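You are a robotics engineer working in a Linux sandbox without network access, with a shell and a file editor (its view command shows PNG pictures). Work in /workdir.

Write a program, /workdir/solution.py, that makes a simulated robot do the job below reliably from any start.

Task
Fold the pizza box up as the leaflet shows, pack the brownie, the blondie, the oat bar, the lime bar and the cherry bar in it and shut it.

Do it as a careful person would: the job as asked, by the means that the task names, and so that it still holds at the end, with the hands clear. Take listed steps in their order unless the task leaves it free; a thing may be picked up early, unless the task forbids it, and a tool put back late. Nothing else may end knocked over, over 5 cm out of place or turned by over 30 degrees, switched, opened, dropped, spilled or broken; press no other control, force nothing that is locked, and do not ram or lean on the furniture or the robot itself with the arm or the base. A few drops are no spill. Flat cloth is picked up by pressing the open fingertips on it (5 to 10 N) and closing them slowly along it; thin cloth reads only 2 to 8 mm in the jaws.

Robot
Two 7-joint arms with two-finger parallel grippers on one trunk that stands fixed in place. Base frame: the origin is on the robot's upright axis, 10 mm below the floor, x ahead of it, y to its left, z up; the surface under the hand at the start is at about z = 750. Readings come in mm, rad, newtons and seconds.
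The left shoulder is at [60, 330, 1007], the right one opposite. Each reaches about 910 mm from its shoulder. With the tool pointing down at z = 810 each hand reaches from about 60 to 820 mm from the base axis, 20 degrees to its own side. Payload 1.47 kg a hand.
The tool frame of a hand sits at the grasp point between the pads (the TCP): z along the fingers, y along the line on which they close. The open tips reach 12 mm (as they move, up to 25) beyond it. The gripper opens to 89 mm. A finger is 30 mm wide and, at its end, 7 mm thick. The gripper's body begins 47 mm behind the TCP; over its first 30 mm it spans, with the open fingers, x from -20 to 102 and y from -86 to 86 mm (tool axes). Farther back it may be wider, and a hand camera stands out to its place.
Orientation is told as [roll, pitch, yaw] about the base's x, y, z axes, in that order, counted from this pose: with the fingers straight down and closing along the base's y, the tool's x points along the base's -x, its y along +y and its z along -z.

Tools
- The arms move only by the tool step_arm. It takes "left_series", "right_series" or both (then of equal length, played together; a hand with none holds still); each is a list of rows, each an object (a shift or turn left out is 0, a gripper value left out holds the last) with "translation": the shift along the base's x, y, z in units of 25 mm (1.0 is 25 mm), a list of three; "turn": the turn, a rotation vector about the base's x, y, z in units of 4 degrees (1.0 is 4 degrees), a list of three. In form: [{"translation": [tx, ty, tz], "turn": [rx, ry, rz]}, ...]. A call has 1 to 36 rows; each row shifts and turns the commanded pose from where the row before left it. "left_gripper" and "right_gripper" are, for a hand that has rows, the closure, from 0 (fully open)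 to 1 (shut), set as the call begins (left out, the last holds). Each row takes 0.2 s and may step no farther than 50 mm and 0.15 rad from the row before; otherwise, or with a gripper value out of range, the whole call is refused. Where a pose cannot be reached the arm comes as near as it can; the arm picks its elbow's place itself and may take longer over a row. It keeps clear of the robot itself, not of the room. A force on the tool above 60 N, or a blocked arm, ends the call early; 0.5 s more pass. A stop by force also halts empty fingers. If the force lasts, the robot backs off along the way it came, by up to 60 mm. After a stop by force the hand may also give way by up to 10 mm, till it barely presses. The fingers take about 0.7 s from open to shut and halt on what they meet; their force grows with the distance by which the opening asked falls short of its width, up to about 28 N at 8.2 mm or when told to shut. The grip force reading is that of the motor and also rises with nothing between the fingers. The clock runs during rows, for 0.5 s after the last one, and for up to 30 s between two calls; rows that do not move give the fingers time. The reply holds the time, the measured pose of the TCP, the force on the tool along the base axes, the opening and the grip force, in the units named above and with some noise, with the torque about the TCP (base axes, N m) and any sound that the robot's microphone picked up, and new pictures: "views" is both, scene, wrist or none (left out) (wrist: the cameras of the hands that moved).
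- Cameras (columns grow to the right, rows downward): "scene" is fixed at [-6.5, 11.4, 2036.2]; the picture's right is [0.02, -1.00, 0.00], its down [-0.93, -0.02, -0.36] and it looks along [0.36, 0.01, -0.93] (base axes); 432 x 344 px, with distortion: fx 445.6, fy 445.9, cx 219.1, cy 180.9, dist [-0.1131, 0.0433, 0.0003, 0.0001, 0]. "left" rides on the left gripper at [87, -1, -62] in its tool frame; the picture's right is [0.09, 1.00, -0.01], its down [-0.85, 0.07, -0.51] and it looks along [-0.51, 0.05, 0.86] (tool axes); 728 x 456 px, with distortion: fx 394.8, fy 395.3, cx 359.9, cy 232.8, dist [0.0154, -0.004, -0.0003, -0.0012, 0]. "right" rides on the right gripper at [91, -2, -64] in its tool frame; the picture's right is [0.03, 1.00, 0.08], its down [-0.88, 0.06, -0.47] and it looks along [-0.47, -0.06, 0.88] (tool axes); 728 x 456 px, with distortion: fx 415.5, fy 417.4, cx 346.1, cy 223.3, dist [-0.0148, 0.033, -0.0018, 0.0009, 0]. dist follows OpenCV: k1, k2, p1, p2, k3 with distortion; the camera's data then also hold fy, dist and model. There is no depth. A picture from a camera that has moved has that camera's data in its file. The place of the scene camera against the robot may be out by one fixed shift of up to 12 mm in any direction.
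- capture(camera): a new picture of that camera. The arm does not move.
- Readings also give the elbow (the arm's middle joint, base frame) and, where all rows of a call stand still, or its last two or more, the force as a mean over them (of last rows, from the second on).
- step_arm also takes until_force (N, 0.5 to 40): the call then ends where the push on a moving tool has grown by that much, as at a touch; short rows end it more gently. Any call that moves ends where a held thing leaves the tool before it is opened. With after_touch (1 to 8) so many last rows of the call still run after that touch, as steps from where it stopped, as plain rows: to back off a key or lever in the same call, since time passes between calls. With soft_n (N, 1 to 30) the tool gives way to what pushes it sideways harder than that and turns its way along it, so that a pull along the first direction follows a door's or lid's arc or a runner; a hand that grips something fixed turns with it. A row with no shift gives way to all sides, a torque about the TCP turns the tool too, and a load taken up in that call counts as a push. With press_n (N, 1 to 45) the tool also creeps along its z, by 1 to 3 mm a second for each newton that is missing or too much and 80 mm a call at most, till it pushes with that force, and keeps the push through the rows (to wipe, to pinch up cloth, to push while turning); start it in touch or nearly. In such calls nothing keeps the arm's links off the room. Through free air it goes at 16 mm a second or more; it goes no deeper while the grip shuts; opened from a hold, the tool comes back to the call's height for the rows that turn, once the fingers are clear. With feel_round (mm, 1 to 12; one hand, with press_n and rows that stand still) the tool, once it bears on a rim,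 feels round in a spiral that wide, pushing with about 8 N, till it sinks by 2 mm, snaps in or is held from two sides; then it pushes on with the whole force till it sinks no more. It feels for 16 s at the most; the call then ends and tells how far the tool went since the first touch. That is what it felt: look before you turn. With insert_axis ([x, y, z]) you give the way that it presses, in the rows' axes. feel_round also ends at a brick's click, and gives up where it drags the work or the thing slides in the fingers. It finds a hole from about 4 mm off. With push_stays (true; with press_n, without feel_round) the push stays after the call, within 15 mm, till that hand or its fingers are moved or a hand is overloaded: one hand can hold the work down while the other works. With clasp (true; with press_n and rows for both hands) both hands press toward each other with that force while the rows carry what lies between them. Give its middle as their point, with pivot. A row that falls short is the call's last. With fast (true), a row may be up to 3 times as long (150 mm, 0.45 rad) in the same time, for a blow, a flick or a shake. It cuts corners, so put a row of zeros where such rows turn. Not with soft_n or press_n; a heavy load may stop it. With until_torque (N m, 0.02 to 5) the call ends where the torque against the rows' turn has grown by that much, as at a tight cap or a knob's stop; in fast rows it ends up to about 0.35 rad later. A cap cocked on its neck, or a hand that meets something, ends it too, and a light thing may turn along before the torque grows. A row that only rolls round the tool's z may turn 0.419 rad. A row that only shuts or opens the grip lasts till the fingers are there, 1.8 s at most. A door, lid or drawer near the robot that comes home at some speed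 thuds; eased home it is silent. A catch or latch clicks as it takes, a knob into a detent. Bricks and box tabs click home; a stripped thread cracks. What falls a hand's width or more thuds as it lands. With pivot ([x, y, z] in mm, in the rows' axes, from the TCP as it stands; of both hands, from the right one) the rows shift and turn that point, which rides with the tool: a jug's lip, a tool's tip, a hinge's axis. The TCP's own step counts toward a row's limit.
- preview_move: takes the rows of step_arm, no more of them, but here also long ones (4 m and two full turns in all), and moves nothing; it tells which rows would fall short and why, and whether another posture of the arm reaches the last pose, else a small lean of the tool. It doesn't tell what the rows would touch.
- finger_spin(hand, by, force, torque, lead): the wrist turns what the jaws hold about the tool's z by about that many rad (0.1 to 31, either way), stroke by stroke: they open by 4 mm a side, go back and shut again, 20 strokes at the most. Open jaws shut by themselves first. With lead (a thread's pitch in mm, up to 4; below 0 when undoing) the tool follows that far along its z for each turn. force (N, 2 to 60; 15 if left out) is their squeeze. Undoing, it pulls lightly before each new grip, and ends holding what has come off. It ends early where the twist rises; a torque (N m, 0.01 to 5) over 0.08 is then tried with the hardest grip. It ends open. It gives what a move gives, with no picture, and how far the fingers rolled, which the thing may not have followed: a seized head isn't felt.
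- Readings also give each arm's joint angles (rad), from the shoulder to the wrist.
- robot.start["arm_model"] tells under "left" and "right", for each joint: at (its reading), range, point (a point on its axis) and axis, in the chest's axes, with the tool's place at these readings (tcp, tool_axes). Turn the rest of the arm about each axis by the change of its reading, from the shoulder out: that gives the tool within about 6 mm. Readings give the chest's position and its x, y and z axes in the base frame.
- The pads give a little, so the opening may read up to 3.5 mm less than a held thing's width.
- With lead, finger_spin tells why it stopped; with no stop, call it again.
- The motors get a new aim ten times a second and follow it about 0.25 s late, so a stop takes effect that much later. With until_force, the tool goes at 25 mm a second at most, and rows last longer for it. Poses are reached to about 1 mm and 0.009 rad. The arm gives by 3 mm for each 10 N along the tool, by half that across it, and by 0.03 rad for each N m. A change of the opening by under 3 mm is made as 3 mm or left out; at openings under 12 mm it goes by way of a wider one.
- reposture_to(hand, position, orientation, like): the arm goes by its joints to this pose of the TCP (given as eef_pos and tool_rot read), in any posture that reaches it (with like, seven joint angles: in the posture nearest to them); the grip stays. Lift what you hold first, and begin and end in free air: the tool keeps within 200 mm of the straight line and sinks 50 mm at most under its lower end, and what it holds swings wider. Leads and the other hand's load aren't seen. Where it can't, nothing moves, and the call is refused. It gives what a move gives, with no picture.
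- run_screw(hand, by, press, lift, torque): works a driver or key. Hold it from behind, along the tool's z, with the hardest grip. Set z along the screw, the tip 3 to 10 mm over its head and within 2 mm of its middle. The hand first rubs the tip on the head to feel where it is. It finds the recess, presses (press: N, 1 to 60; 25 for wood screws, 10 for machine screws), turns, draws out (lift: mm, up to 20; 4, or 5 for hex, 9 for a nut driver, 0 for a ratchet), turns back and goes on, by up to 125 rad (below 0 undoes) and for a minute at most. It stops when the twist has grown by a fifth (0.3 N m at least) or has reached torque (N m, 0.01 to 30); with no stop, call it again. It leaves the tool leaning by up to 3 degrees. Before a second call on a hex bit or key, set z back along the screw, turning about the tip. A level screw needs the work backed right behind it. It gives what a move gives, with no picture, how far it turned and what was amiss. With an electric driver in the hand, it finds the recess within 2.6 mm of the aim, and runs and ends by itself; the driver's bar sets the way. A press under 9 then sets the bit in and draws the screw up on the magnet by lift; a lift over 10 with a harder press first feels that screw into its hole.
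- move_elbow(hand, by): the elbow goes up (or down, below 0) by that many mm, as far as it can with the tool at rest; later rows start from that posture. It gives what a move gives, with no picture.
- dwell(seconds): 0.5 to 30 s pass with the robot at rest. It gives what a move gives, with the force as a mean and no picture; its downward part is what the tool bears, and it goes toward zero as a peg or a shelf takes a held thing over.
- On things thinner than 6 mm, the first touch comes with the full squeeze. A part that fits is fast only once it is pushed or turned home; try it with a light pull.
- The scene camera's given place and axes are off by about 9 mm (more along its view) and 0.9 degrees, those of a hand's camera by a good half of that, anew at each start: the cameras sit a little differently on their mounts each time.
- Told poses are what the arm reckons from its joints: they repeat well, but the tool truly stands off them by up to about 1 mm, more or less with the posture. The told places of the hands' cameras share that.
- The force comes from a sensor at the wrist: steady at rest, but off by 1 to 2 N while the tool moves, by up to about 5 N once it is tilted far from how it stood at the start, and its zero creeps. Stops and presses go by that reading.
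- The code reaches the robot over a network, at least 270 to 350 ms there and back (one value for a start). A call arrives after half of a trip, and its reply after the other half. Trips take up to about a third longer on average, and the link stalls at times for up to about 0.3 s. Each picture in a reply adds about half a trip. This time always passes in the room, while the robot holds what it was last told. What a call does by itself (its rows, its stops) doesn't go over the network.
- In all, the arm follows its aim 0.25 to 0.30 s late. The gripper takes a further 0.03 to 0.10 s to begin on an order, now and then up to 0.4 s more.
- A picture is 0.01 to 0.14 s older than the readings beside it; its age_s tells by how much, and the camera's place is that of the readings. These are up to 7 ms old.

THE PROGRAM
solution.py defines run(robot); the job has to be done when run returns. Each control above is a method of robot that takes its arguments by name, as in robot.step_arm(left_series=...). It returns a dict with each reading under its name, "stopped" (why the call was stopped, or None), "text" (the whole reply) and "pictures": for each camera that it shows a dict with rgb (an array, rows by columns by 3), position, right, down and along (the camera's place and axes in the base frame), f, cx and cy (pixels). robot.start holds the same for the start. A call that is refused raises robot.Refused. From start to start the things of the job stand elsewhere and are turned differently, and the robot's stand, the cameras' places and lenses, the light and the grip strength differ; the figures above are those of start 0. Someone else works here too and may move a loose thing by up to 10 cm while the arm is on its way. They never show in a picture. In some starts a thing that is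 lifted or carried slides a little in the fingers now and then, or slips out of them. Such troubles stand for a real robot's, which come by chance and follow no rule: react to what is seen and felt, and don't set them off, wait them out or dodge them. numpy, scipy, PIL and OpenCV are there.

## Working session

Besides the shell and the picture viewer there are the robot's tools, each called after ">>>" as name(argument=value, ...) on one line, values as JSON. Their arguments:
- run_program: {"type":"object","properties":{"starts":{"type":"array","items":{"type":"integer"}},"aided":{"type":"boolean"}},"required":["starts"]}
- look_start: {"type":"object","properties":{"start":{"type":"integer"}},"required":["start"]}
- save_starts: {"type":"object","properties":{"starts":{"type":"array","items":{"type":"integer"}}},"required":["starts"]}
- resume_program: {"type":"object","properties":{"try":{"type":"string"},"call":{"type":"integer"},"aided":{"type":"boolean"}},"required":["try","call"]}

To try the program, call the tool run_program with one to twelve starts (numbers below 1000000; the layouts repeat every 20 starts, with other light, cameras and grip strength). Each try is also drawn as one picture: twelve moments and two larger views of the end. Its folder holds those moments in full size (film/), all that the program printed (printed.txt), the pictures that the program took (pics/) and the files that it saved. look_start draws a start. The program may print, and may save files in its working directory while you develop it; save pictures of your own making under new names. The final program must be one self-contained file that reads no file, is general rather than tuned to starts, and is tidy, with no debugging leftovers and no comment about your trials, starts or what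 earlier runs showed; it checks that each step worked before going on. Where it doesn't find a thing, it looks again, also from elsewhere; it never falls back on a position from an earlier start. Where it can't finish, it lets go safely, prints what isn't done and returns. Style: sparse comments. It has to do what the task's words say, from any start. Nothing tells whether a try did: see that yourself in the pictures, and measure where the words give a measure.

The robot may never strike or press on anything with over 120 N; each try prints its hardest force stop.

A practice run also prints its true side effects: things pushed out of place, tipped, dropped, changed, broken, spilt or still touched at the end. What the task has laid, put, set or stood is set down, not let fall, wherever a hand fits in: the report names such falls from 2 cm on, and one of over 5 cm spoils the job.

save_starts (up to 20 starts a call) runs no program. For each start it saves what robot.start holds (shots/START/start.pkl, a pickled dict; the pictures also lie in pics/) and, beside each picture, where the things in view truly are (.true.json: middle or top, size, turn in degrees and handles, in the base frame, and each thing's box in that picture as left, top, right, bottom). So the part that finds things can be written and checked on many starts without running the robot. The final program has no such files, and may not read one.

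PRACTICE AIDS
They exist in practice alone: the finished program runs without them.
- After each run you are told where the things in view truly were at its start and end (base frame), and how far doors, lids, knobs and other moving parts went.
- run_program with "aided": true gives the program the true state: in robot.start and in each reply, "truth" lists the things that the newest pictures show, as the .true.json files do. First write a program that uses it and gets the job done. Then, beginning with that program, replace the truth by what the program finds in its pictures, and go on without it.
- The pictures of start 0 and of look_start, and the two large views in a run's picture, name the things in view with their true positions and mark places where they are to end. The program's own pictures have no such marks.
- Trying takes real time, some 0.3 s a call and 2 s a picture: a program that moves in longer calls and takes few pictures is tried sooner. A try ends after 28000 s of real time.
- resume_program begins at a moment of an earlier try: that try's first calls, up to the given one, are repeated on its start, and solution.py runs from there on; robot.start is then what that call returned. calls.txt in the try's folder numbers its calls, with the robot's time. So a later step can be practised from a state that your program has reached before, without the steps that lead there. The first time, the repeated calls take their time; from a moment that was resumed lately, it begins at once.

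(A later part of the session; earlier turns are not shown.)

```bash
cd /workdir && wc -l dev/*.py && cat dev/core.py dev/model.py
```

```text
    79 dev/aid.py
    92 dev/bars.py
    88 dev/base.py
   184 dev/core.py
    40 dev/dbg.py
    12 dev/ed.py
    46 dev/exp.py
    23 dev/fitk.py
   394 dev/fold.py
     6 dev/joints.py
    30 dev/lab.py
    70 dev/model.py
    17 dev/mont.py
   150 dev/old_fold.py
   363 dev/old_fold2.py
   389 dev/old_fold3.py
   132 dev/pack.py
     6 dev/rect.py
   107 dev/scene.py
   112 dev/see.py
    17 dev/shots.py
    62 dev/spot.py
     7 dev/st.py
    38 dev/t_gauge.py
    12 dev/t_place.py
   125 dev/view.py
  2601 total
from functools import lru_cache
from itertools import product

import cv2
import numpy as np
from scipy.optimize import least_squares
from scipy.spatial.transform import Rotation

HANDS = ('left', 'right')
DOWN = np.diag([-1.0, 1.0, -1.0])
FULL_OPEN = 88.8
JOINT_GIVE = np.array([0.56, 0.95, 1.57, 1.41, 0.75, 1.03, 1.0]) * 1e-6  # rad per N mm


def vec(*a):
    return np.array(a, float)


def sind(a):
    return np.sin(np.radians(a))


def cosd(a):
    return np.cos(np.radians(a))


def turn(v):
    """Rotation matrix of a rotation vector in degrees."""
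    return cv2.Rodrigues(np.radians(np.asarray(v, float)))[0]


def wrap(a, period=360.0):
    return (a + period / 2) % period - period / 2


# A pose is [x, y, z, lean_x, lean_y, yaw]: the TCP, where the tool's top leans to, and its unwrapped yaw.
def axes_of(pose):
    return turn([-pose[4], pose[3], 0]) @ turn([0, 0, pose[5]]) @ DOWN


def tip_reach(opening):
    return np.sqrt(55.0 ** 2 - (opening / 2 - 8.9) ** 2) - 30.1


class Failure(Exception):
    pass


class Frame:
    """Table frame at a thing; with mirror -1 its y axis is flipped."""

    def __init__(self, x, y, z, yaw, mirror=1):
        self.origin, self.yaw, self.mirror = vec(x, y, z), yaw, mirror
        self.axes = turn([0, 0, yaw]) @ np.diag([1.0, mirror, 1.0])

    def world(self, p):
        return np.asarray(p, float) @ self.axes.T + self.origin

    def local(self, p):
        return (np.asarray(p, float) - self.origin) @ self.axes

    def pose(self, p, yaw=0.0, lean=(0, 0), off=(0, 0), opening=0.0):
        """Pose that puts a fingertip point at p; off is that point's offset, in this frame, for an upright tool."""
        lean = self.axes[:2, :2] @ lean
        arm = turn([-lean[1], lean[0], 0]) @ self.axes @ vec(*off, -tip_reach(opening))
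        return vec(*(self.world(p) - arm), *lean, self.yaw + self.mirror * yaw)


class Arms:
    def __init__(self, robot):
        self.robot = robot
        self.last = robot.start
        self.aim = {h: self.measured(h) for h in HANDS}

    def measured(self, hand):
        m = Rotation.from_euler('xyz', self.last[hand + '_tool_rot']).as_matrix()
        up = m[:, 2]
        lean = up[:2] / max(np.hypot(*up[:2]), 1e-9) * np.degrees(np.arctan2(np.hypot(*up[:2]), up[2]))
        flat = turn([lean[1], -lean[0], 0]) @ m
        middle = 140 if hand == 'left' else -140
        yaw = middle + wrap(np.degrees(np.arctan2(flat[1, 0], flat[0, 0])) - middle)
        return vec(*self.last[hand + '_eef_pos'], *lean, yaw)

    def force(self, hand):
        return vec(*self.last[hand + '_wrist_force'])

    def opening(self, hand):
        return self.last[hand + '_opening']

    def tip(self, hand):
        pose = self.measured(hand)
        return pose[:3] + axes_of(pose)[:, 2] * tip_reach(self.opening(hand))

    def chain(self, hand, angles):
        """The joints' points and axes, the TCP and the tool's axes at these joint angles."""
        model = self.robot.start['arm_model'][hand]
        spin, shift, points, axes = np.eye(3), vec(*self.robot.start['chest position']), [], []
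        for point, axis, at, now in zip(model['point'], model['axis'], model['at'], angles):
            points.append(spin @ point + shift)
            axes.append(spin @ axis)
            joint = turn(axes[-1] * np.degrees(now - at))
            spin, shift = joint @ spin, joint @ (shift - points[-1]) + points[-1]
        return np.array(points), np.array(axes), spin @ model['tcp'] + shift, spin @ np.transpose(model['tool_axes'])

    def give(self, hand, force):
        """How far a force on the fingertips moves the hand off its aim, as a pose difference."""
        points, axes, tcp, _ = self.chain(hand, self.last[hand + '_joint angles'])
        jacobian = np.hstack([np.cross(axes, tcp - points), axes]).T
        load = np.r_[force, np.cross(axes_of(self.aim[hand])[:, 2] * 22, force)]
        d = jacobian @ (JOINT_GIVE * (load @ jacobian)) + load * vec(0.18, 0.18, 0.24, 3e-5, 3e-5, 3e-5)
        return vec(*d[:3], *np.degrees([d[4], -d[3], d[5]]))

    def play(self, paths, openings=None, touch=False, **options):
        """Runs equally long lists of poses, one row each. Tells whether a wanted touch ended them."""
        count = len(next(iter(paths.values())))
        for first in range(0, count, 36):
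            args = dict(options)
            for hand, path in paths.items():
                rows = []
                for pose in path[first:first + 36]:
                    spin = Rotation.from_matrix(axes_of(pose) @ axes_of(self.aim[hand]).T).as_rotvec(degrees=True)
                    rows.append({'translation': ((pose[:3] - self.aim[hand][:3]) / 25).tolist(),
                                 'turn': (spin / 4).tolist()})
                    self.aim[hand] = pose
                args[hand + '_series'] = rows
                if openings and openings.get(hand) is not None:
                    args[hand + '_gripper'] = float(np.clip(1 - openings[hand] / FULL_OPEN, 0, 1))
            self.last = self.robot.step_arm(**args)
            short = [h for h in paths if h + ' hand out of reach' in self.last['text']]
            self.aim.update({h: self.measured(h) for h in (HANDS if self.last['stopped'] else short)})
            if touch and self.last['stopped']:
                return True
            if self.last['stopped'] or short:
                raise Failure(self.last['stopped'] or 'a pose is out of reach')
        return False

    def move(self, hand, *poses, opening=None, **options):
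        return self.both(*[{hand: pose} for pose in poses], openings={hand: opening}, **options)

    def grip(self, hand, opening):
        self.move(hand, self.aim[hand], opening=opening)
        return self.last[hand + '_grasp_force']

    def bear(self, hand, force):
        """Corrects the aim of a hand that presses down, so that it does so with this force."""
        here = self.measured(hand)
        lag = here - self.aim[hand] + self.give(hand, vec(0, 0, force - self.force(hand)[2]))
        self.move(hand, here - lag * 33 / max(33, np.linalg.norm(lag[:3])), step=5)

    def settle(self, *hands):
        """Takes the free hands' small offsets from their aims out of the moves that follow."""
        self.aim.update({hand: self.measured(hand) for hand in hands})

    def both(self, *stations, step=40.0, openings=None, **options):
        """Moves both hands in step through stations, each a dict of poses."""
        paths, here = {h: [] for h in stations[0]}, dict(self.aim)
        for station in stations:
            d = {h: station[h] - here[h] for h in paths}
            n = max(1, *(int(np.ceil(max(np.linalg.norm(v[:3]) / step, np.linalg.norm(v[3:]) / 7.5))) for v in d.values()))
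            for h in paths:
                paths[h] += [here[h] + d[h] * i / n for i in range(1, n + 1)]
            here = station
        return self.play(paths, openings, **options)

    def azimuth(self, hand, p):
        d = p[:2] - self.shoulder(hand)
        return np.degrees(np.arctan2(d[1], d[0]))

    def shoulder(self, hand):
        return self.chain(hand, [0])[0][0, :2]

    def reposture(self, hand, pose):
        """Goes to pose with the elbow up, where it keeps off whatever stands beside the robot."""
        s, azimuth = (-1 if hand == 'left' else 1), self.azimuth(hand, pose)

        def misses(q):
            tcp, tool = self.chain(hand, q)[2:]
            return np.r_[(tcp - pose[:3]) / 300, (tool - axes_of(pose)).ravel(), q[2], (q - guess) / 50]

        guess = vec(s * np.radians(azimuth), 0, 0, 1.9, 0, 1.2, np.radians(s * (azimuth - pose[5])) - np.pi)
        like = least_squares(misses, guess).x
        angles = Rotation.from_matrix(axes_of(pose) @ DOWN).as_euler('xyz')
        self.last = self.robot.reposture_to(hand=hand, position=pose[:3].tolist(), orientation=angles.tolist(), like=like.tolist())
        self.aim[hand] = pose


# The box's frame: x away from the robot, y toward the lid, z up from the table. Outlines are those of the flat blank.
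CARD = 3.0
SIDE_X, FLOOR_Y, EAR_Y, WALL = 86.5, 91.5, 88.0, 48.0
TOP_Y, INNER_Y, LID_Y, FLAP_Y, WING_X = -139.5, -146.2, 139.7, 313.0, 81.7


def both_halves(half):
    return half + [(-x, y) for x, y in half[::-1]]


def panels():
    """name: (parent, a point of the hinge, the way from it into the panel, outline)"""
    result = {
        'floor': (None, (0, 0), (0, 1), both_halves([(SIDE_X, -FLOOR_Y), (SIDE_X, FLOOR_Y)])),
        'front': ('floor', (0, -FLOOR_Y), (0, -1), both_halves([(88, TOP_Y), (88, -98), (SIDE_X, -FLOOR_Y)])),
        'top': ('front', (0, TOP_Y), (0, -1), both_halves([(83.5, INNER_Y), (83.5, TOP_Y)])),
        'inner': ('top', (0, INNER_Y), (0, -1),
                  both_halves([(30, -192), (32, -195), (63, -195), (65, -192), (81, -192), (83.5, INNER_Y)])),
        'back': ('floor', (0, FLOOR_Y), (0, 1), both_halves([(SIDE_X, FLOOR_Y), (SIDE_X, LID_Y)])),
        'lid': ('back', (0, LID_Y), (0, 1), both_halves([(WING_X, LID_Y), (WING_X, FLAP_Y)])),
        'flap': ('lid', (0, FLAP_Y), (0, 1), both_halves([(76.3, FLAP_Y), (65, 351.5)]))}
    for s, at in ((-1, 'near'), (1, 'far')):
        for name, parent, hinge, way, outline in (
                ('side', 'floor', (SIDE_X, 0), (1, 0), [(SIDE_X, -EAR_Y), (134.5, -EAR_Y), (134.5, EAR_Y), (SIDE_X, EAR_Y)]),
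                ('front ear', at + ' side', (0, -EAR_Y), (0, -1),
                 [(90, -147.7), (122.5, -147.7), (132.5, -128), (132.5, -EAR_Y), (90, -EAR_Y)]),
                ('back ear', at + ' side', (0, EAR_Y), (0, 1),
                 [(90, EAR_Y), (132.5, EAR_Y), (132.5, 123.2), (122.5, 143.3), (90, 143.3)]),
                ('wing', 'lid', (WING_X, 0), (1, 0),
                 [(WING_X, 146.3), (89.5, 148), (96, 152), (105.5, 161.8), (113.5, 174), (121.4, 189.5), (121.4, 290),
                  (WING_X, 305.5)])):
            result[f'{at} {name}'] = (parent, (s * hinge[0], hinge[1]), (s * way[0], way[1]),
                                      [(s * x, y) for x, y in outline[::s]])
    return result


PANELS = panels()


def rim(outline, spacing):
    """Points along a counterclockwise outline and the outward directions there."""
    points, outward = [], []
    for a, b in zip(outline, np.roll(outline, -1, 0)):
        length = np.linalg.norm(b - a)
        count = int(round(length / spacing))
        points += [a + (b - a) * (i + 0.5) / count for i in range(count)]
        outward += [vec(b[1] - a[1], a[0] - b[0]) / length] * count
    return np.reshape(points, (-1, 2)), np.reshape(outward, (-1, 2))


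@lru_cache(64)
def folded(*folds):
    """For each panel the rotation and shift from the flat blank to its place at these (panel, angle) folds."""
    folds, places = dict(folds), {None: (np.eye(3), np.zeros(3))}
    for name, (parent, hinge, way, _) in PANELS.items():
        spin, shift = places[parent]
        bend, hinge = turn(vec(way[1], -way[0], 0) * folds.get(name, 0)), vec(*hinge, CARD / 2)
        places[name] = (spin @ bend, spin @ (hinge - bend @ hinge) + shift)
    return [np.array([places[name][i] for name in PANELS]) for i in (0, 1)]


def lifted(points, z):
    points = np.asarray(points, float)
    return np.concatenate([points, np.full_like(points[..., :1], z)], -1)


def unit(v):
    return v / np.maximum(np.linalg.norm(v, axis=-1, keepdims=True), 1e-9)
```

```bash
cd /workdir && cat dev/scene.py dev/fold.py
```

```text
CAMERAS = HANDS + ('scene',)
SIGN = {'left': 1, 'right': -1}


def apart(a, b):
    """How far the box's corners lie from each other in two frames."""
    corners = lifted(rectangle(-135, 135, -190, 350), 0)
    return np.linalg.norm(a.world(corners) - b.world(corners), axis=1).max()


class Scene:
    """Finds the box and what stands round it, and keeps track of its place and folds."""

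    def __init__(self, robot):
        self.robot, self.arms = robot, Arms(robot)
        self.mounts = {camera: np.zeros(6) for camera in CAMERAS}
        self.cameras, self.folds = CAMERAS, {}
        self.box = self.slab = self.edge = self.busy = self.leaflet = None
        self.front, self.rear = 'right', 'left'

    def look(self, cameras=None):
        return [View(c, {**self.arms.last, **self.robot.capture(camera=c)}, self.mounts[c]) for c in cameras or self.cameras]

    def overview(self, attempt=0):
        x, y = ((330, 0), (400, -110), (400, 110))[attempt % 3]
        poses = {hand: vec(x, y + 170 * s, 1100, 12, 0, 0) for hand, s in SIGN.items()}
        return poses

    def find_blank(self, views):
        fits = []
        for mirror in (1, -1):
            mounts = {hand: np.zeros(6) for hand in HANDS}
            for view in views:
                view.correct(mounts[view.camera])
            fits.append(fit_box(views, guess_box(views, 742, mirror, {}), {}, reach=25, mounts=mounts, level=True))
        frame, _, outlines = max(fits, key=lambda fit: agreement(fit[2]))
        if agreement(outlines) < 0.65:
            raise Failure('the flat box is not to be seen')
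        self.box = frame
        self.front, self.rear = HANDS[::-frame.mirror]

    def feel_table(self):
        a, F, levels = self.arms, self.box, []
        for hand, y, yaw in ((self.front, -20, -270), (self.rear, 240, 270)):
            a.move(hand, F.pose((0, y, 150), yaw), F.pose((0, y, 30), yaw), step=25)
            if not a.move(hand, F.pose((0, y, -15), yaw), step=1.5, touch=True, until_force=3):
                raise Failure('the table is not where it was seen')
            levels.append(a.tip(hand)[2] - CARD + 0.3)
            a.move(hand, F.pose((0, y, 150), yaw))
        if np.ptp(levels) > 3:
            raise Failure('the hands felt the table at different heights')
        F.origin[2] = np.mean(levels)

    def survey(self, attempt):
        """Views the blank from four sides, which also shows how the cameras sit, and feels the table's height."""
        a = self.arms
        for hand, pose in self.overview(attempt).items():
            a.reposture(hand, pose)
        a.both(dict(a.aim), openings=dict.fromkeys(HANDS, 0))
        *views, fixed = self.look(CAMERAS)
        self.find_blank(views)
        x, y = np.clip(self.box.world((0, 80, 0))[:2], (380, -100), (520, 100))
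        for dx, dy, z, lean_x, lean_y, yaw in ((0, 200, 1060, 0, 8, 90), (50, 150, 1020, -8, 0, 180), (0, 200, 930, 0, 0, 270)):
            a.both({hand: vec(x + dx, y + dy * s, z, lean_x, lean_y * s, yaw * s) for hand, s in SIGN.items()})
            views += self.look(HANDS)
        mounts = {hand: np.zeros(6) for hand in HANDS}
        self.box, _, outlines = fit_box(views, self.box, {}, reach=20, mounts=mounts, level=True)
        if min(agreement(outlines[:2]), agreement(outlines[-2:])) < 0.65:
            raise Failure('the box moved while it was viewed')
        self.feel_table()
        self.box = fit_box(views, self.box, {}, reach=8, mounts=mounts)[0]
        self.mounts.update(mounts)
        self.cameras = CAMERAS if self.align(fixed) else HANDS
        views = views[:6] + [fixed] * ('scene' in self.cameras)
        self.slab = find_slab(views, self.box)
        if self.slab.quality < 0.4:
            raise Failure('the slab is not to be seen')
        self.edge, self.leaflet = near_edge(views, self.box), leaflet_foot(views, self.slab)
        self.busy = clutter(views, self.box, self.slab, self.edge)

    def align(self, view):
        """Finds how the fixed camera sits from where it sees the blank."""
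        view.correct(np.zeros(6))
        middle = (0, 80, 0)
        seen = guess_box([view], self.box.origin[2], self.box.mirror, {}).world(middle)
        for shift in (np.zeros(3), view.axes @ (self.box.world(middle) - seen)):
            mounts = {view.camera: np.r_[shift, 0, 0, 0]}
            if agreement(fit_box([view], self.box, {}, reach=30, mounts=mounts, fixed=True)[2]) > 0.75:
                self.mounts.update(mounts)
                return True
        return False

    def locate(self, *free):
        self.box, self.folds, outlines = fit_box(self.look(), self.box, self.folds, free)
        return outlines

    def approach(self, station, *free):
        """Takes hands to the poses that station gives, again if the box turns out to lie elsewhere."""
        for _ in range(4):
            before = self.box
            self.arms.both(station())
            self.locate(*free)
            if apart(before, self.box) < 8:
                return
        raise Failure('the box does not lie still')


SIDES = (('near', -1), ('far', 1))


def both_of(part):
    return [f'{at} {part}' for at, _ in SIDES]


def on_lid(back, fold, along, depth):
    """y and z of a point so far along the lid and inward from it, at these angles of the back wall and the lid."""
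    c, s = cosd(back + fold), sind(back + fold)
    return vec(FLOOR_Y, CARD / 2) + (LID_Y - FLOOR_Y) * vec(cosd(back), sind(back)) + along * vec(c, s) + depth * vec(-s, c)


class Finger:
    """Poses for a shut hand that works with its fingers' narrow side, on a line out from a hinge of the box."""

    def __init__(self, job, hand, hinge, out, yaw, length=0.0, aside=(0, 0)):
        self.job, self.hand, self.length, self.yaw = job, hand, length, yaw
        self.hinge, self.out, self.aside = vec(*hinge), vec(*out), vec(*aside)

    def at(self, distance, z, lean=0.0, push=(0, 0)):
        """The tip's inner edge so far out from the hinge; push is the force inward and downward."""
        box = self.job.box
        pose = box.pose((*(self.hinge + self.out * distance), z), self.yaw, self.out * lean + self.aside, -15 * self.out)
        give = self.give(push)
        return pose - give * 36 / max(36, np.linalg.norm(give[:3]))

    def give(self, push):
        return self.job.arms.give(self.hand, self.job.box.axes @ vec(*self.out * push[0], push[1]))

    def beside(self, z):
        return self.at(self.length + 5, z)

    def on_edge(self, angle, force, down=0.0):
        """Presses the panel's cut edge toward the hinge, so that friction carries it up to this angle."""
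        c, s, lift = cosd(angle), sind(angle), 5 * min(1, angle / 9)
        return self.at(self.length * c + 1.5 * s, 1.5 + self.length * s - 1.5 * c, -2,
                       (force * c + lift * s, force * s - lift * c + down))

    def on_face(self, angle, down=0.0):
        """Pushes the raised panel from outside."""
        c, s, radius = cosd(angle), sind(angle), self.length - 9.5
        if angle >= 90:
            return self.at(radius * c, 1.5 + radius * s, min((angle - 90) / 5, 8), (0, down))
        below, lean, push = (np.interp(angle, (12, 30, 50, 80), v) for v in ((7, 9, 12, 12), (3, 8, 6, 0), (12, 10, 5, 4)))
        return self.at(self.length * c + 1.5 * s, np.clip(self.length * s - below, 2.5, radius), lean, (push, 0))

    def sweep(self, start, end):
        return [self.on_face(t) for t in (12, 20, 30, 40, 50, 60, *range(75, 180, 15)) if start <= t <= end]

    def push(self):
        """The force with which the hand pushes inward and downward."""
        force = self.job.arms.force(self.hand) @ self.job.box.axes
        return vec(force[:2] @ self.out, force[2])


class Folding(Scene):
    def across(self, x, y, length=0.0):
        return Finger(self, self.front, (-x, y), (-1, 0), 0, length), Finger(self, self.rear, (x, y), (1, 0), 180, length)

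    def from_front(self, y, length=0.0):
        return Finger(self, self.front, (0, y), (0, -1), -270, length)

    def from_rear(self, y, length=0.0):
        return Finger(self, self.rear, (0, y), (0, 1), 270, length)

    def together(self, fingers, poses, **options):
        paths = {finger.hand: poses(finger) for finger in fingers}
        return self.arms.both(*[dict(zip(paths, station)) for station in zip(*paths.values())], **options)

    def hover(self, *fingers):
        self.approach(lambda: {finger.hand: finger.beside(90) for finger in fingers})

    def lower(self, *fingers):
        """Brings the fingertips down beside the panels' edges."""
        self.together(fingers, lambda finger: [finger.beside(70), finger.beside(42)], step=20)
        self.together(fingers, lambda finger: [finger.beside(7)], until_force=6)
        self.arms.settle(*[finger.hand for finger in fingers])

    def press(self, finger, force, lean=10):
        z = CARD + 30 * sind(lean)
        self.arms.move(finger.hand, finger.at(0, 90, lean), finger.at(0, 60, lean))
        self.arms.move(finger.hand, finger.at(0, z + 7, lean), step=12)
        self.arms.move(finger.hand, finger.at(0, z, lean, (0, 0.7 * force)), step=5)
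        self.arms.bear(finger.hand, force)
        self.anchor = finger.hand, self.box.local(self.arms.tip(finger.hand))

    def follow(self):
        """Shifts the box's frame by as much as the finger that holds it down has been pushed aside."""
        hand, spot = self.anchor
        self.box.origin[:2] += (self.arms.tip(hand) - self.box.world(spot))[:2]

    def pry(self, panels, angle, force, holder=None):
        """Lifts flat panels by their edges till a finger fits under them. Tells whether they came along."""
        a = self.arms
        self.lower(*panels)
        self.together(panels, lambda panel: [panel.at(panel.length + 4, -1, -2), panel.on_edge(0, 0, 3), panel.on_edge(0, 5, 3)], step=4)
        self.note('edge')
        loaded = {panel.hand: panel.on_edge(0, force, 3) for panel in panels}
        rest = dict(a.aim)
        if holder:
            loaded[holder.hand] = rest[holder.hand] - holder.give((force / 2, 0))
        a.both(loaded, step=4)
        self.note('loaded')
        self.together(panels, lambda panel: [panel.on_edge(t, force * np.interp(t, (14, 32), (1, 0.9 if holder else 0.75)))
                                             for t in np.linspace(0, angle, 15)], step=8)
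        carried = min(panel.push()[0] for panel in panels) > 3
        self.note('pry')
        self.together(panels, lambda panel: [panel.on_edge(angle, 0.7 * force)] * 6 + [
            panel.on_edge(angle, 0.3 * force), panel.at(panel.length, panel.length * sind(angle) - 5), panel.beside(14)], step=8)
        if holder:
            a.move(holder.hand, rest[holder.hand], step=4)
            self.follow()
        self.note('released')
        return carried

    def crease(self, pair):
        force = min(40, *(35 / np.linalg.norm(panel.give((1, 0))[:3]) for panel in pair))
        self.hover(*pair)
        self.pry(pair, 42, force)

    def fold_over(self, panel, most, force):
        """Folds a raised panel far over and lets the crease set, since it springs back nearly half way."""
        a = self.arms
        a.move(panel.hand, *panel.sweep(12, most - 5), panel.on_face(most, force), step=8)
        self.robot.dwell(seconds=3.5)
        self.note('flat')
        a.move(panel.hand, *panel.sweep(60, most - 5)[::-1], panel.at(30, 75), step=15)

    def fold_in(self, panel, holder, most, force, press=True):
        if press:
            self.press(holder, 42)
        self.lift(panel.hand, z=70)
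        self.arms.move(panel.hand, *[panel.at(panel.length + 7, z, 3) for z in (70, 40, 20, 10, 5, 2.5)])
        self.fold_over(panel, most, force)

    def lift(self, *hands, z=90):
        a = self.arms
        here = {hand: a.measured(hand) for hand in hands}
        a.both(here, {hand: here[hand] + vec(0, 0, max(0, z - self.box.local(a.tip(hand))[2]), 0, 0, 0) for hand in hands})
        a.settle(*hands)

    def stations(self, front, rear):
        return {self.front: self.box.pose(front[:3], front[3]), self.rear: self.box.pose(rear[:3], rear[3])}

    def regroup(self, front, rear):
        """Goes to high stations and raises the elbows, which wander as the hands move."""
        a, poses = self.arms, self.stations(front, rear)
        a.both(poses)
        for hand in HANDS:
            if abs(a.last[hand + '_joint angles'][2]) > 0.1:
                a.reposture(hand, poses[hand])

    def slide_blank(self, attempt):
        """Takes the blank between the fingertips by its ends and slides it to where there is room to fold it."""
        a = self.arms
        ends = (Finger(self, self.front, (0, -192), (0, -1), -90), Finger(self, self.rear, (0, 351.5), (0, 1), 90))
        goal = work_place(self.box, self.edge, self.busy, [a.shoulder(self.front), a.shoulder(self.rear)])
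        self.regroup((0, -90, 170, -90), (0, 250, 170, 90))
        for _ in range(4):
            self.hover(*ends)
            start = self.box
            if apart(start, goal) < 7:
                return
            self.lower(*ends)
            self.together(ends, lambda end: [end.at(4, 0.4, -2), end.at(0, 0.4, -2, (5, 0))], step=3)
            path = []
            for k in np.linspace(0, 1, int(apart(start, goal) / 20) + 2)[1:]:
                self.box = Frame(*(start.origin + k * (goal.origin - start.origin)), start.yaw + k * (goal.yaw - start.yaw),
                                 start.mirror)
                path.append({end.hand: end.at(0, 0.4, -2, (5, 0)) for end in ends})
            if a.both(*path, touch=True, until_force=14):
                self.box = start
                self.lift(*HANDS)
            else:
                self.together(ends, lambda end: [end.at(4, 1), end.at(5, 30)], step=8)
        raise Failure('the blank does not follow the fingers')

    def fold_sides(self, attempt):
        sides = self.across(SIDE_X, 0, WALL)
        self.regroup((-120, -110, 150, 0), (120, 170, 150, 180))
        self.crease(sides)
        for side, holder in zip(sides, self.across(35, 0)[::-1]):
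            self.lift(holder.hand)
            self.fold_in(side, holder, 163, 27)
        self.lift(*HANDS, z=110)
        self.folds.update(dict.fromkeys(both_of('side'), 97))
        self.folds.update(dict.fromkeys(both_of('front ear') + both_of('back ear'), -35))
        self.locate(*self.folds)

    def turn_ear(self, hand, end, s):
        def pose(angle, z=9):
            normal = vec(s * cosd(angle), end * sind(angle))
            p = vec(s * SIDE_X, end * EAR_Y) + 40 * vec(-s * sind(angle), end * cosd(angle))
            return self.box.pose((*(p + 16.5 * normal), z), end * np.clip(90 + s * (angle - 90), 12, 225))

        a = self.arms
        a.move(hand, pose(-70, 75))
        a.move(hand, pose(-70, 20), step=14)
        a.move(hand, pose(-50, 16), *[pose(t) for t in range(-30, 166, 15)], *[pose(172)] * 9)
        self.note('ear flat')
        a.move(hand, *[pose(t) for t in range(165, 74, -15)], pose(70, 75))

    def fold_ears(self, attempt):
        self.regroup((-130, -120, 130, -180), (60, 200, 130, 270))
        self.locate(*self.folds)
        for hand, holder, end, part in ((self.front, self.from_rear(65), -1, 'front ear'),
                                        (self.rear, self.from_front(-65), 1, 'back ear')):
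            self.lift(hand)
            self.arms.move(hand, self.box.pose((-100, 170 * end, 90), 225 * end))
            self.press(holder, 40)
            for at, s in SIDES:
                self.turn_ear(hand, end, s)
                self.folds[f'{at} {part}'] = 95
        self.lift(self.front)
        self.regroup((0, -110, 130, -270), (0, 130, 130, 270))
        self.locate(*self.folds)

    def square_sides(self):
        for _, s in SIDES[::-1]:
            self.arms.move(self.front, *[self.box.pose((s * x, -60, z), -270, off=(-6 * s, 0)) for x, z in (
                (108, 75), (108, 34), (92, 34), (86, 34), (86, 34), (100, 34), (100, 75))], step=20)
        self.folds.update(dict.fromkeys(both_of('side'), 92))

    def raise_front(self, attempt):
        a, wall, holder = self.arms, self.from_front(TOP_Y, 53), self.from_rear(35)
        self.press(holder, 48)
        self.square_sides()
        self.hover(wall)
        self.anchor = holder.hand, self.box.local(a.tip(holder.hand))
        self.pry([wall], 44, 21, holder)
        a.move(self.front, wall.at(59, 5, 8), step=10)
        self.note('pried')
        a.move(self.front, *[wall.at(92 * cosd(t) - WALL, 80 * sind(t), min(4 + t, 15))
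                             for t in (4, 10, 16, 22, 30, 40, 50, 60, 70)], step=10)
        self.note('raised')

    def roll_inner_wall(self, attempt):
        a, hand = self.arms, self.front
        outside, inside = (Finger(self, hand, (0, 0), (0, s), -270) for s in (-1, 1))
        a.move(hand, *[outside.at(y, z, 5, (4, 0)) for y, z in ((121, 60), (119, 36), (110, 39), (101, 42), (92.5, 43))], step=6)
        self.note('raised')
        a.move(hand, outside.at(93, 63, 2), outside.at(88, 65, 0, (3, 2)), step=5)
        self.note('over')
        a.move(hand, outside.at(84, 64, 0, (9, 7)), outside.at(79.5, 61, 0, (7, 10)), step=2)
        self.note('over')
        a.move(hand, outside.at(76, 56, 0, (3, 14)), step=2)
        self.note('over')
        a.move(hand, *[outside.at(74, 51, 0, (3, 34))] * 6, step=2)
        self.note('over')
        a.move(hand, outside.at(72, 53, 0, (3, 10)), inside.at(-80, 53, 0, (-3, 8)), step=5)
        self.note('over')
        a.move(hand, *[inside.at(y, z, 0, (0, f)) for y, z, f in (
            (-76, 52, 8), (-75, 49, 10), (-74, 44, 8), (-70, 34, 6), (-65, 20, 3), (-62, 8, 2))],
            inside.at(-58, 3, -2, (0, 3)), step=3)
        self.note('low')
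        a.move(hand, inside.at(-66, 3, -1, (6, 0)), inside.at(-69, 3.5, -1, (10, 0)), inside.at(-80, 4, -1), step=1.5)
        gaps = [np.inf]
        for _ in range(7):
            self.follow()
            gaps.append(self.box.local(a.tip(hand))[1] + 68.3)
            self.note('home')
            if gaps[-1] < 3 and gaps[-2] - gaps[-1] < 1:
                break
            a.move(hand, inside.at(gaps[-1] - 85, 4, -1, (min(40, inside.push()[0] + 3), 0)), step=1.5)
        a.move(hand, inside.at(-65, 8), inside.at(-40, 12), inside.at(-40, 80), step=10)
        self.folds.update(front=90, top=75, inner=105)
        self.approach(lambda: {hand: self.box.pose((0, -87, 90), -270)}, 'front')
        top = Finger(self, hand, (0, -102), (0, 1), -270)
        a.move(hand, top.at(0, 58), step=15)
        a.move(hand, top.at(0, 52, 0, (0, 10)), top.at(0, 51, 0, (0, 30)), step=2)
        self.note('latched')
        self.lift(*HANDS)
        self.folds.update(front=90, top=90, inner=90)
        self.approach(lambda: self.stations((0, -110, 130, -270), (0, 130, 130, 270)), 'front')

    def crease_wings(self, attempt):
        self.regroup((-140, 40, 150, 0), (140, 280, 150, 180))
        self.crease(self.across(WING_X, 240, 40))
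        self.lift(*HANDS)
        self.folds.update(dict.fromkeys(both_of('wing'), 20))

    def crease_back(self, attempt):
        """Lifts the lid by the end of a creased wing, so that a finger fits under it afterwards."""
        a = self.arms
        back = Finger(self, self.rear, (108, FLOOR_Y), (0, 1), 270, 210, (4, 0))
        holder = Finger(self, self.front, (25, -30), (0, -1), -270)
        self.regroup((-100, 0, 130, -90), (110, 320, 130, 270))
        self.hover(back, holder)
        self.press(holder, 42, 6)
        self.lower(back)
        a.move(self.rear, back.at(213, 1.5, 3), back.at(204, 2, 4), back.at(201, 6, 12), back.at(198, 11, 20),
               back.at(195, 17, 22), step=2)
        arc = [back.at(195 * cosd(t), 180 * sind(t), 22) for t in (10, 20, 30, 42)]
        a.move(self.rear, *arc, *arc[-1:] * 7, step=10)
        self.note('wing up')
        a.move(self.rear, *arc[::-1], back.at(230, 25, 22), back.at(280, 70, 10), step=15)
        self.folds.update(back=14)

    def raise_back(self, attempt):
        a, back = self.arms, self.from_rear(FLOOR_Y, 280)
        self.approach(lambda: {self.rear: back.beside(120)}, 'back', *both_of('wing'))
        arc = {t: back.at(250 * cosd(t), 238 * sind(t), 22) for t in (4, 8, 13, *range(20, 101, 10), 103)}
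        a.move(self.rear, back.at(280, 50, 22))
        a.move(self.rear, back.at(275, 17, 22), arc[4], arc[8], arc[13], step=6)
        a.move(self.rear, *[arc[t] for t in arc if t > 13], step=15)
        self.note('back')
        a.move(self.rear, *[arc[t] for t in range(90, 39, -10)], back.at(280, 150, 10), step=25)
        a.move(self.rear, back.at(280, 250), back.at(140, 250))
        a.move(self.rear, *[back.at(215 * cosd(t) - 30, 7 + 215 * sind(t), 8) for t in (55, 45, 35, 25, 15, *[8] * 12)], step=20)
        self.note('lid down')
        a.move(self.rear, back.at(170, 130, 8), step=15)
        self.lift(self.front, z=110)
        self.folds.update(back=12)

    def fold_flap(self, attempt):
        """Presses the lid down so that the flap lands on a leaning finger, which then folds it over."""
        a, flap, holder = self.arms, self.from_rear(FLAP_Y, 39), self.from_front(208)
        self.approach(lambda: {self.rear: flap.at(55, 130), self.front: holder.at(10, 130, 10)}, 'back')
        a.move(self.rear, flap.at(60, 60, 22))
        a.move(self.rear, flap.at(50, 20, 22), flap.at(32, 13, 22), step=8)
        self.note('die')
        a.move(self.front, holder.at(5, 60, 10), holder.at(0, 20, 10), step=8)
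        a.move(self.front, holder.at(0, 8.2, 10, (0, 34)), step=3)
        a.bear(self.front, 44)
        self.note('stamped')
        a.move(self.rear, *flap.sweep(30, 90), flap.on_face(98), step=8)
        self.robot.dwell(seconds=2)
        self.note('flap')
        a.move(self.rear, *flap.sweep(50, 90)[::-1], flap.at(35, 75), step=15)
        self.lift(self.rear, z=140)
        self.lift(self.front, z=140)
        self.folds.update(flap=55)

    def fold_wings(self, attempt):
        wings = self.across(WING_X, 240, 40)
        self.regroup((-140, 100, 140, 0), (140, 280, 140, 180))
        self.approach(lambda: {wing.hand: wing.beside(120) for wing in wings}, 'back', 'flap')
        for wing, holder in zip(wings, self.across(32, 240)[::-1]):
            self.lift(holder.hand)
            self.fold_in(wing, holder, 170, 10)
        self.lift(*HANDS, z=140)
        self.folds.update(dict.fromkeys(both_of('wing'), 98))
        self.locate('back', 'flap', *both_of('wing'))

    def shut_lid(self, attempt):
        """One hand swings the lid over and stands on its hinge, the other tucks the flap in, whose spring keeps it shut."""
        a, lid, guide = self.arms, self.from_rear(0), self.from_front(0)

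        def behind(back, fold, radius=156):
            lean = np.interp(back + fold, (90, 150), (22, 10))
            along = max(back + fold, 90 - lean)
            return lid.at(*(on_lid(back, fold, radius + 18, -1.5) - 18 * vec(cosd(along), sind(along))), lean)

        def on_top(gape, radius, lean, force):
            return lid.at(*on_lid(90, 90 - gape, radius, -1.5), lean, (2, force))

        a.both(self.stations((-100, -60, 200, -90), (100, 300, 200, 200)), openings=dict.fromkeys(HANDS, 0))
        self.regroup((0, -110, 150, -270), (0, 360, 150, 270))
        self.approach(lambda: {self.front: guide.at(84, 110, 20), self.rear: lid.at(350, 120)}, 'back')
        a.move(self.front, guide.at(84, 60, 20), step=15)
        a.settle(self.front)
        a.move(self.front, guide.at(84, 54.5, 20, (0, 25)), step=4)
        a.move(self.rear, lid.at(350, 50, 22))
        a.move(self.rear, lid.at(335, 15, 22), lid.at(304, 15, 22), lid.at(298, 35, 22), step=6)
        self.note('under')
        a.move(self.rear, behind(22, 0), behind(30, 6), *[behind(b, 12) for b in (40, 50, 60, 70, 80, 89)], behind(90, 22),
               *[behind(90, t, 60 / sind(t)) for t in (25, 30, 40, 50)], step=15)
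        self.note('lid 50')
        self.folds.update(back=90, lid=72)
        a.move(self.front, guide.at(84, 57, 20), guide.at(98, 56, 20), guide.at(96, 30, 20), guide.at(93, 30, 20), step=8)
        a.move(self.rear, on_top(32, 65, 10, 2), on_top(28, 40, 15, 4), on_top(24, 22, 18, 7), on_top(18, 22, 18, 30), step=4)
        a.bear(self.rear, 40)
        self.note('ridge')
        a.move(self.front, guide.at(120, 35, 15), guide.at(120, 68, 2), step=12)
        self.locate('lid', 'flap')
        a.move(self.front, guide.at(104, 70, 2), guide.at(92, 61, 2, (3, 0)), step=4)
        self.note('half')
        a.move(self.front, guide.at(80, 55, 2, (4, 0)), step=4)
        self.note('in')
        shift = a.aim[self.rear] - on_top(18, 22, 18, 0)
        a.move(self.rear, *[on_top(t, 22, t, 0) + shift for t in (15, 12, 9, 6)])
        self.note('gape 6')
        a.move(self.front, guide.at(100, 62, 2), guide.at(130, 90, 2), step=10)
        self.note('away')
        a.move(self.rear, *[on_top(t, 22, t, 0) + shift for t in (3, 0, -3, -6)])
        self.robot.dwell(seconds=4)
        self.note('home')
        a.move(self.rear, on_top(-3, 22, -6, 10), on_top(0, 22, -6, 0), lid.at(70, 70), step=3)
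        self.note('off')
        self.folds.update(dict.fromkeys(['back', 'lid', 'flap'], 90))
        self.approach(lambda: self.stations((0, -110, 150, -270), (0, 140, 150, 270)), 'lid')
```

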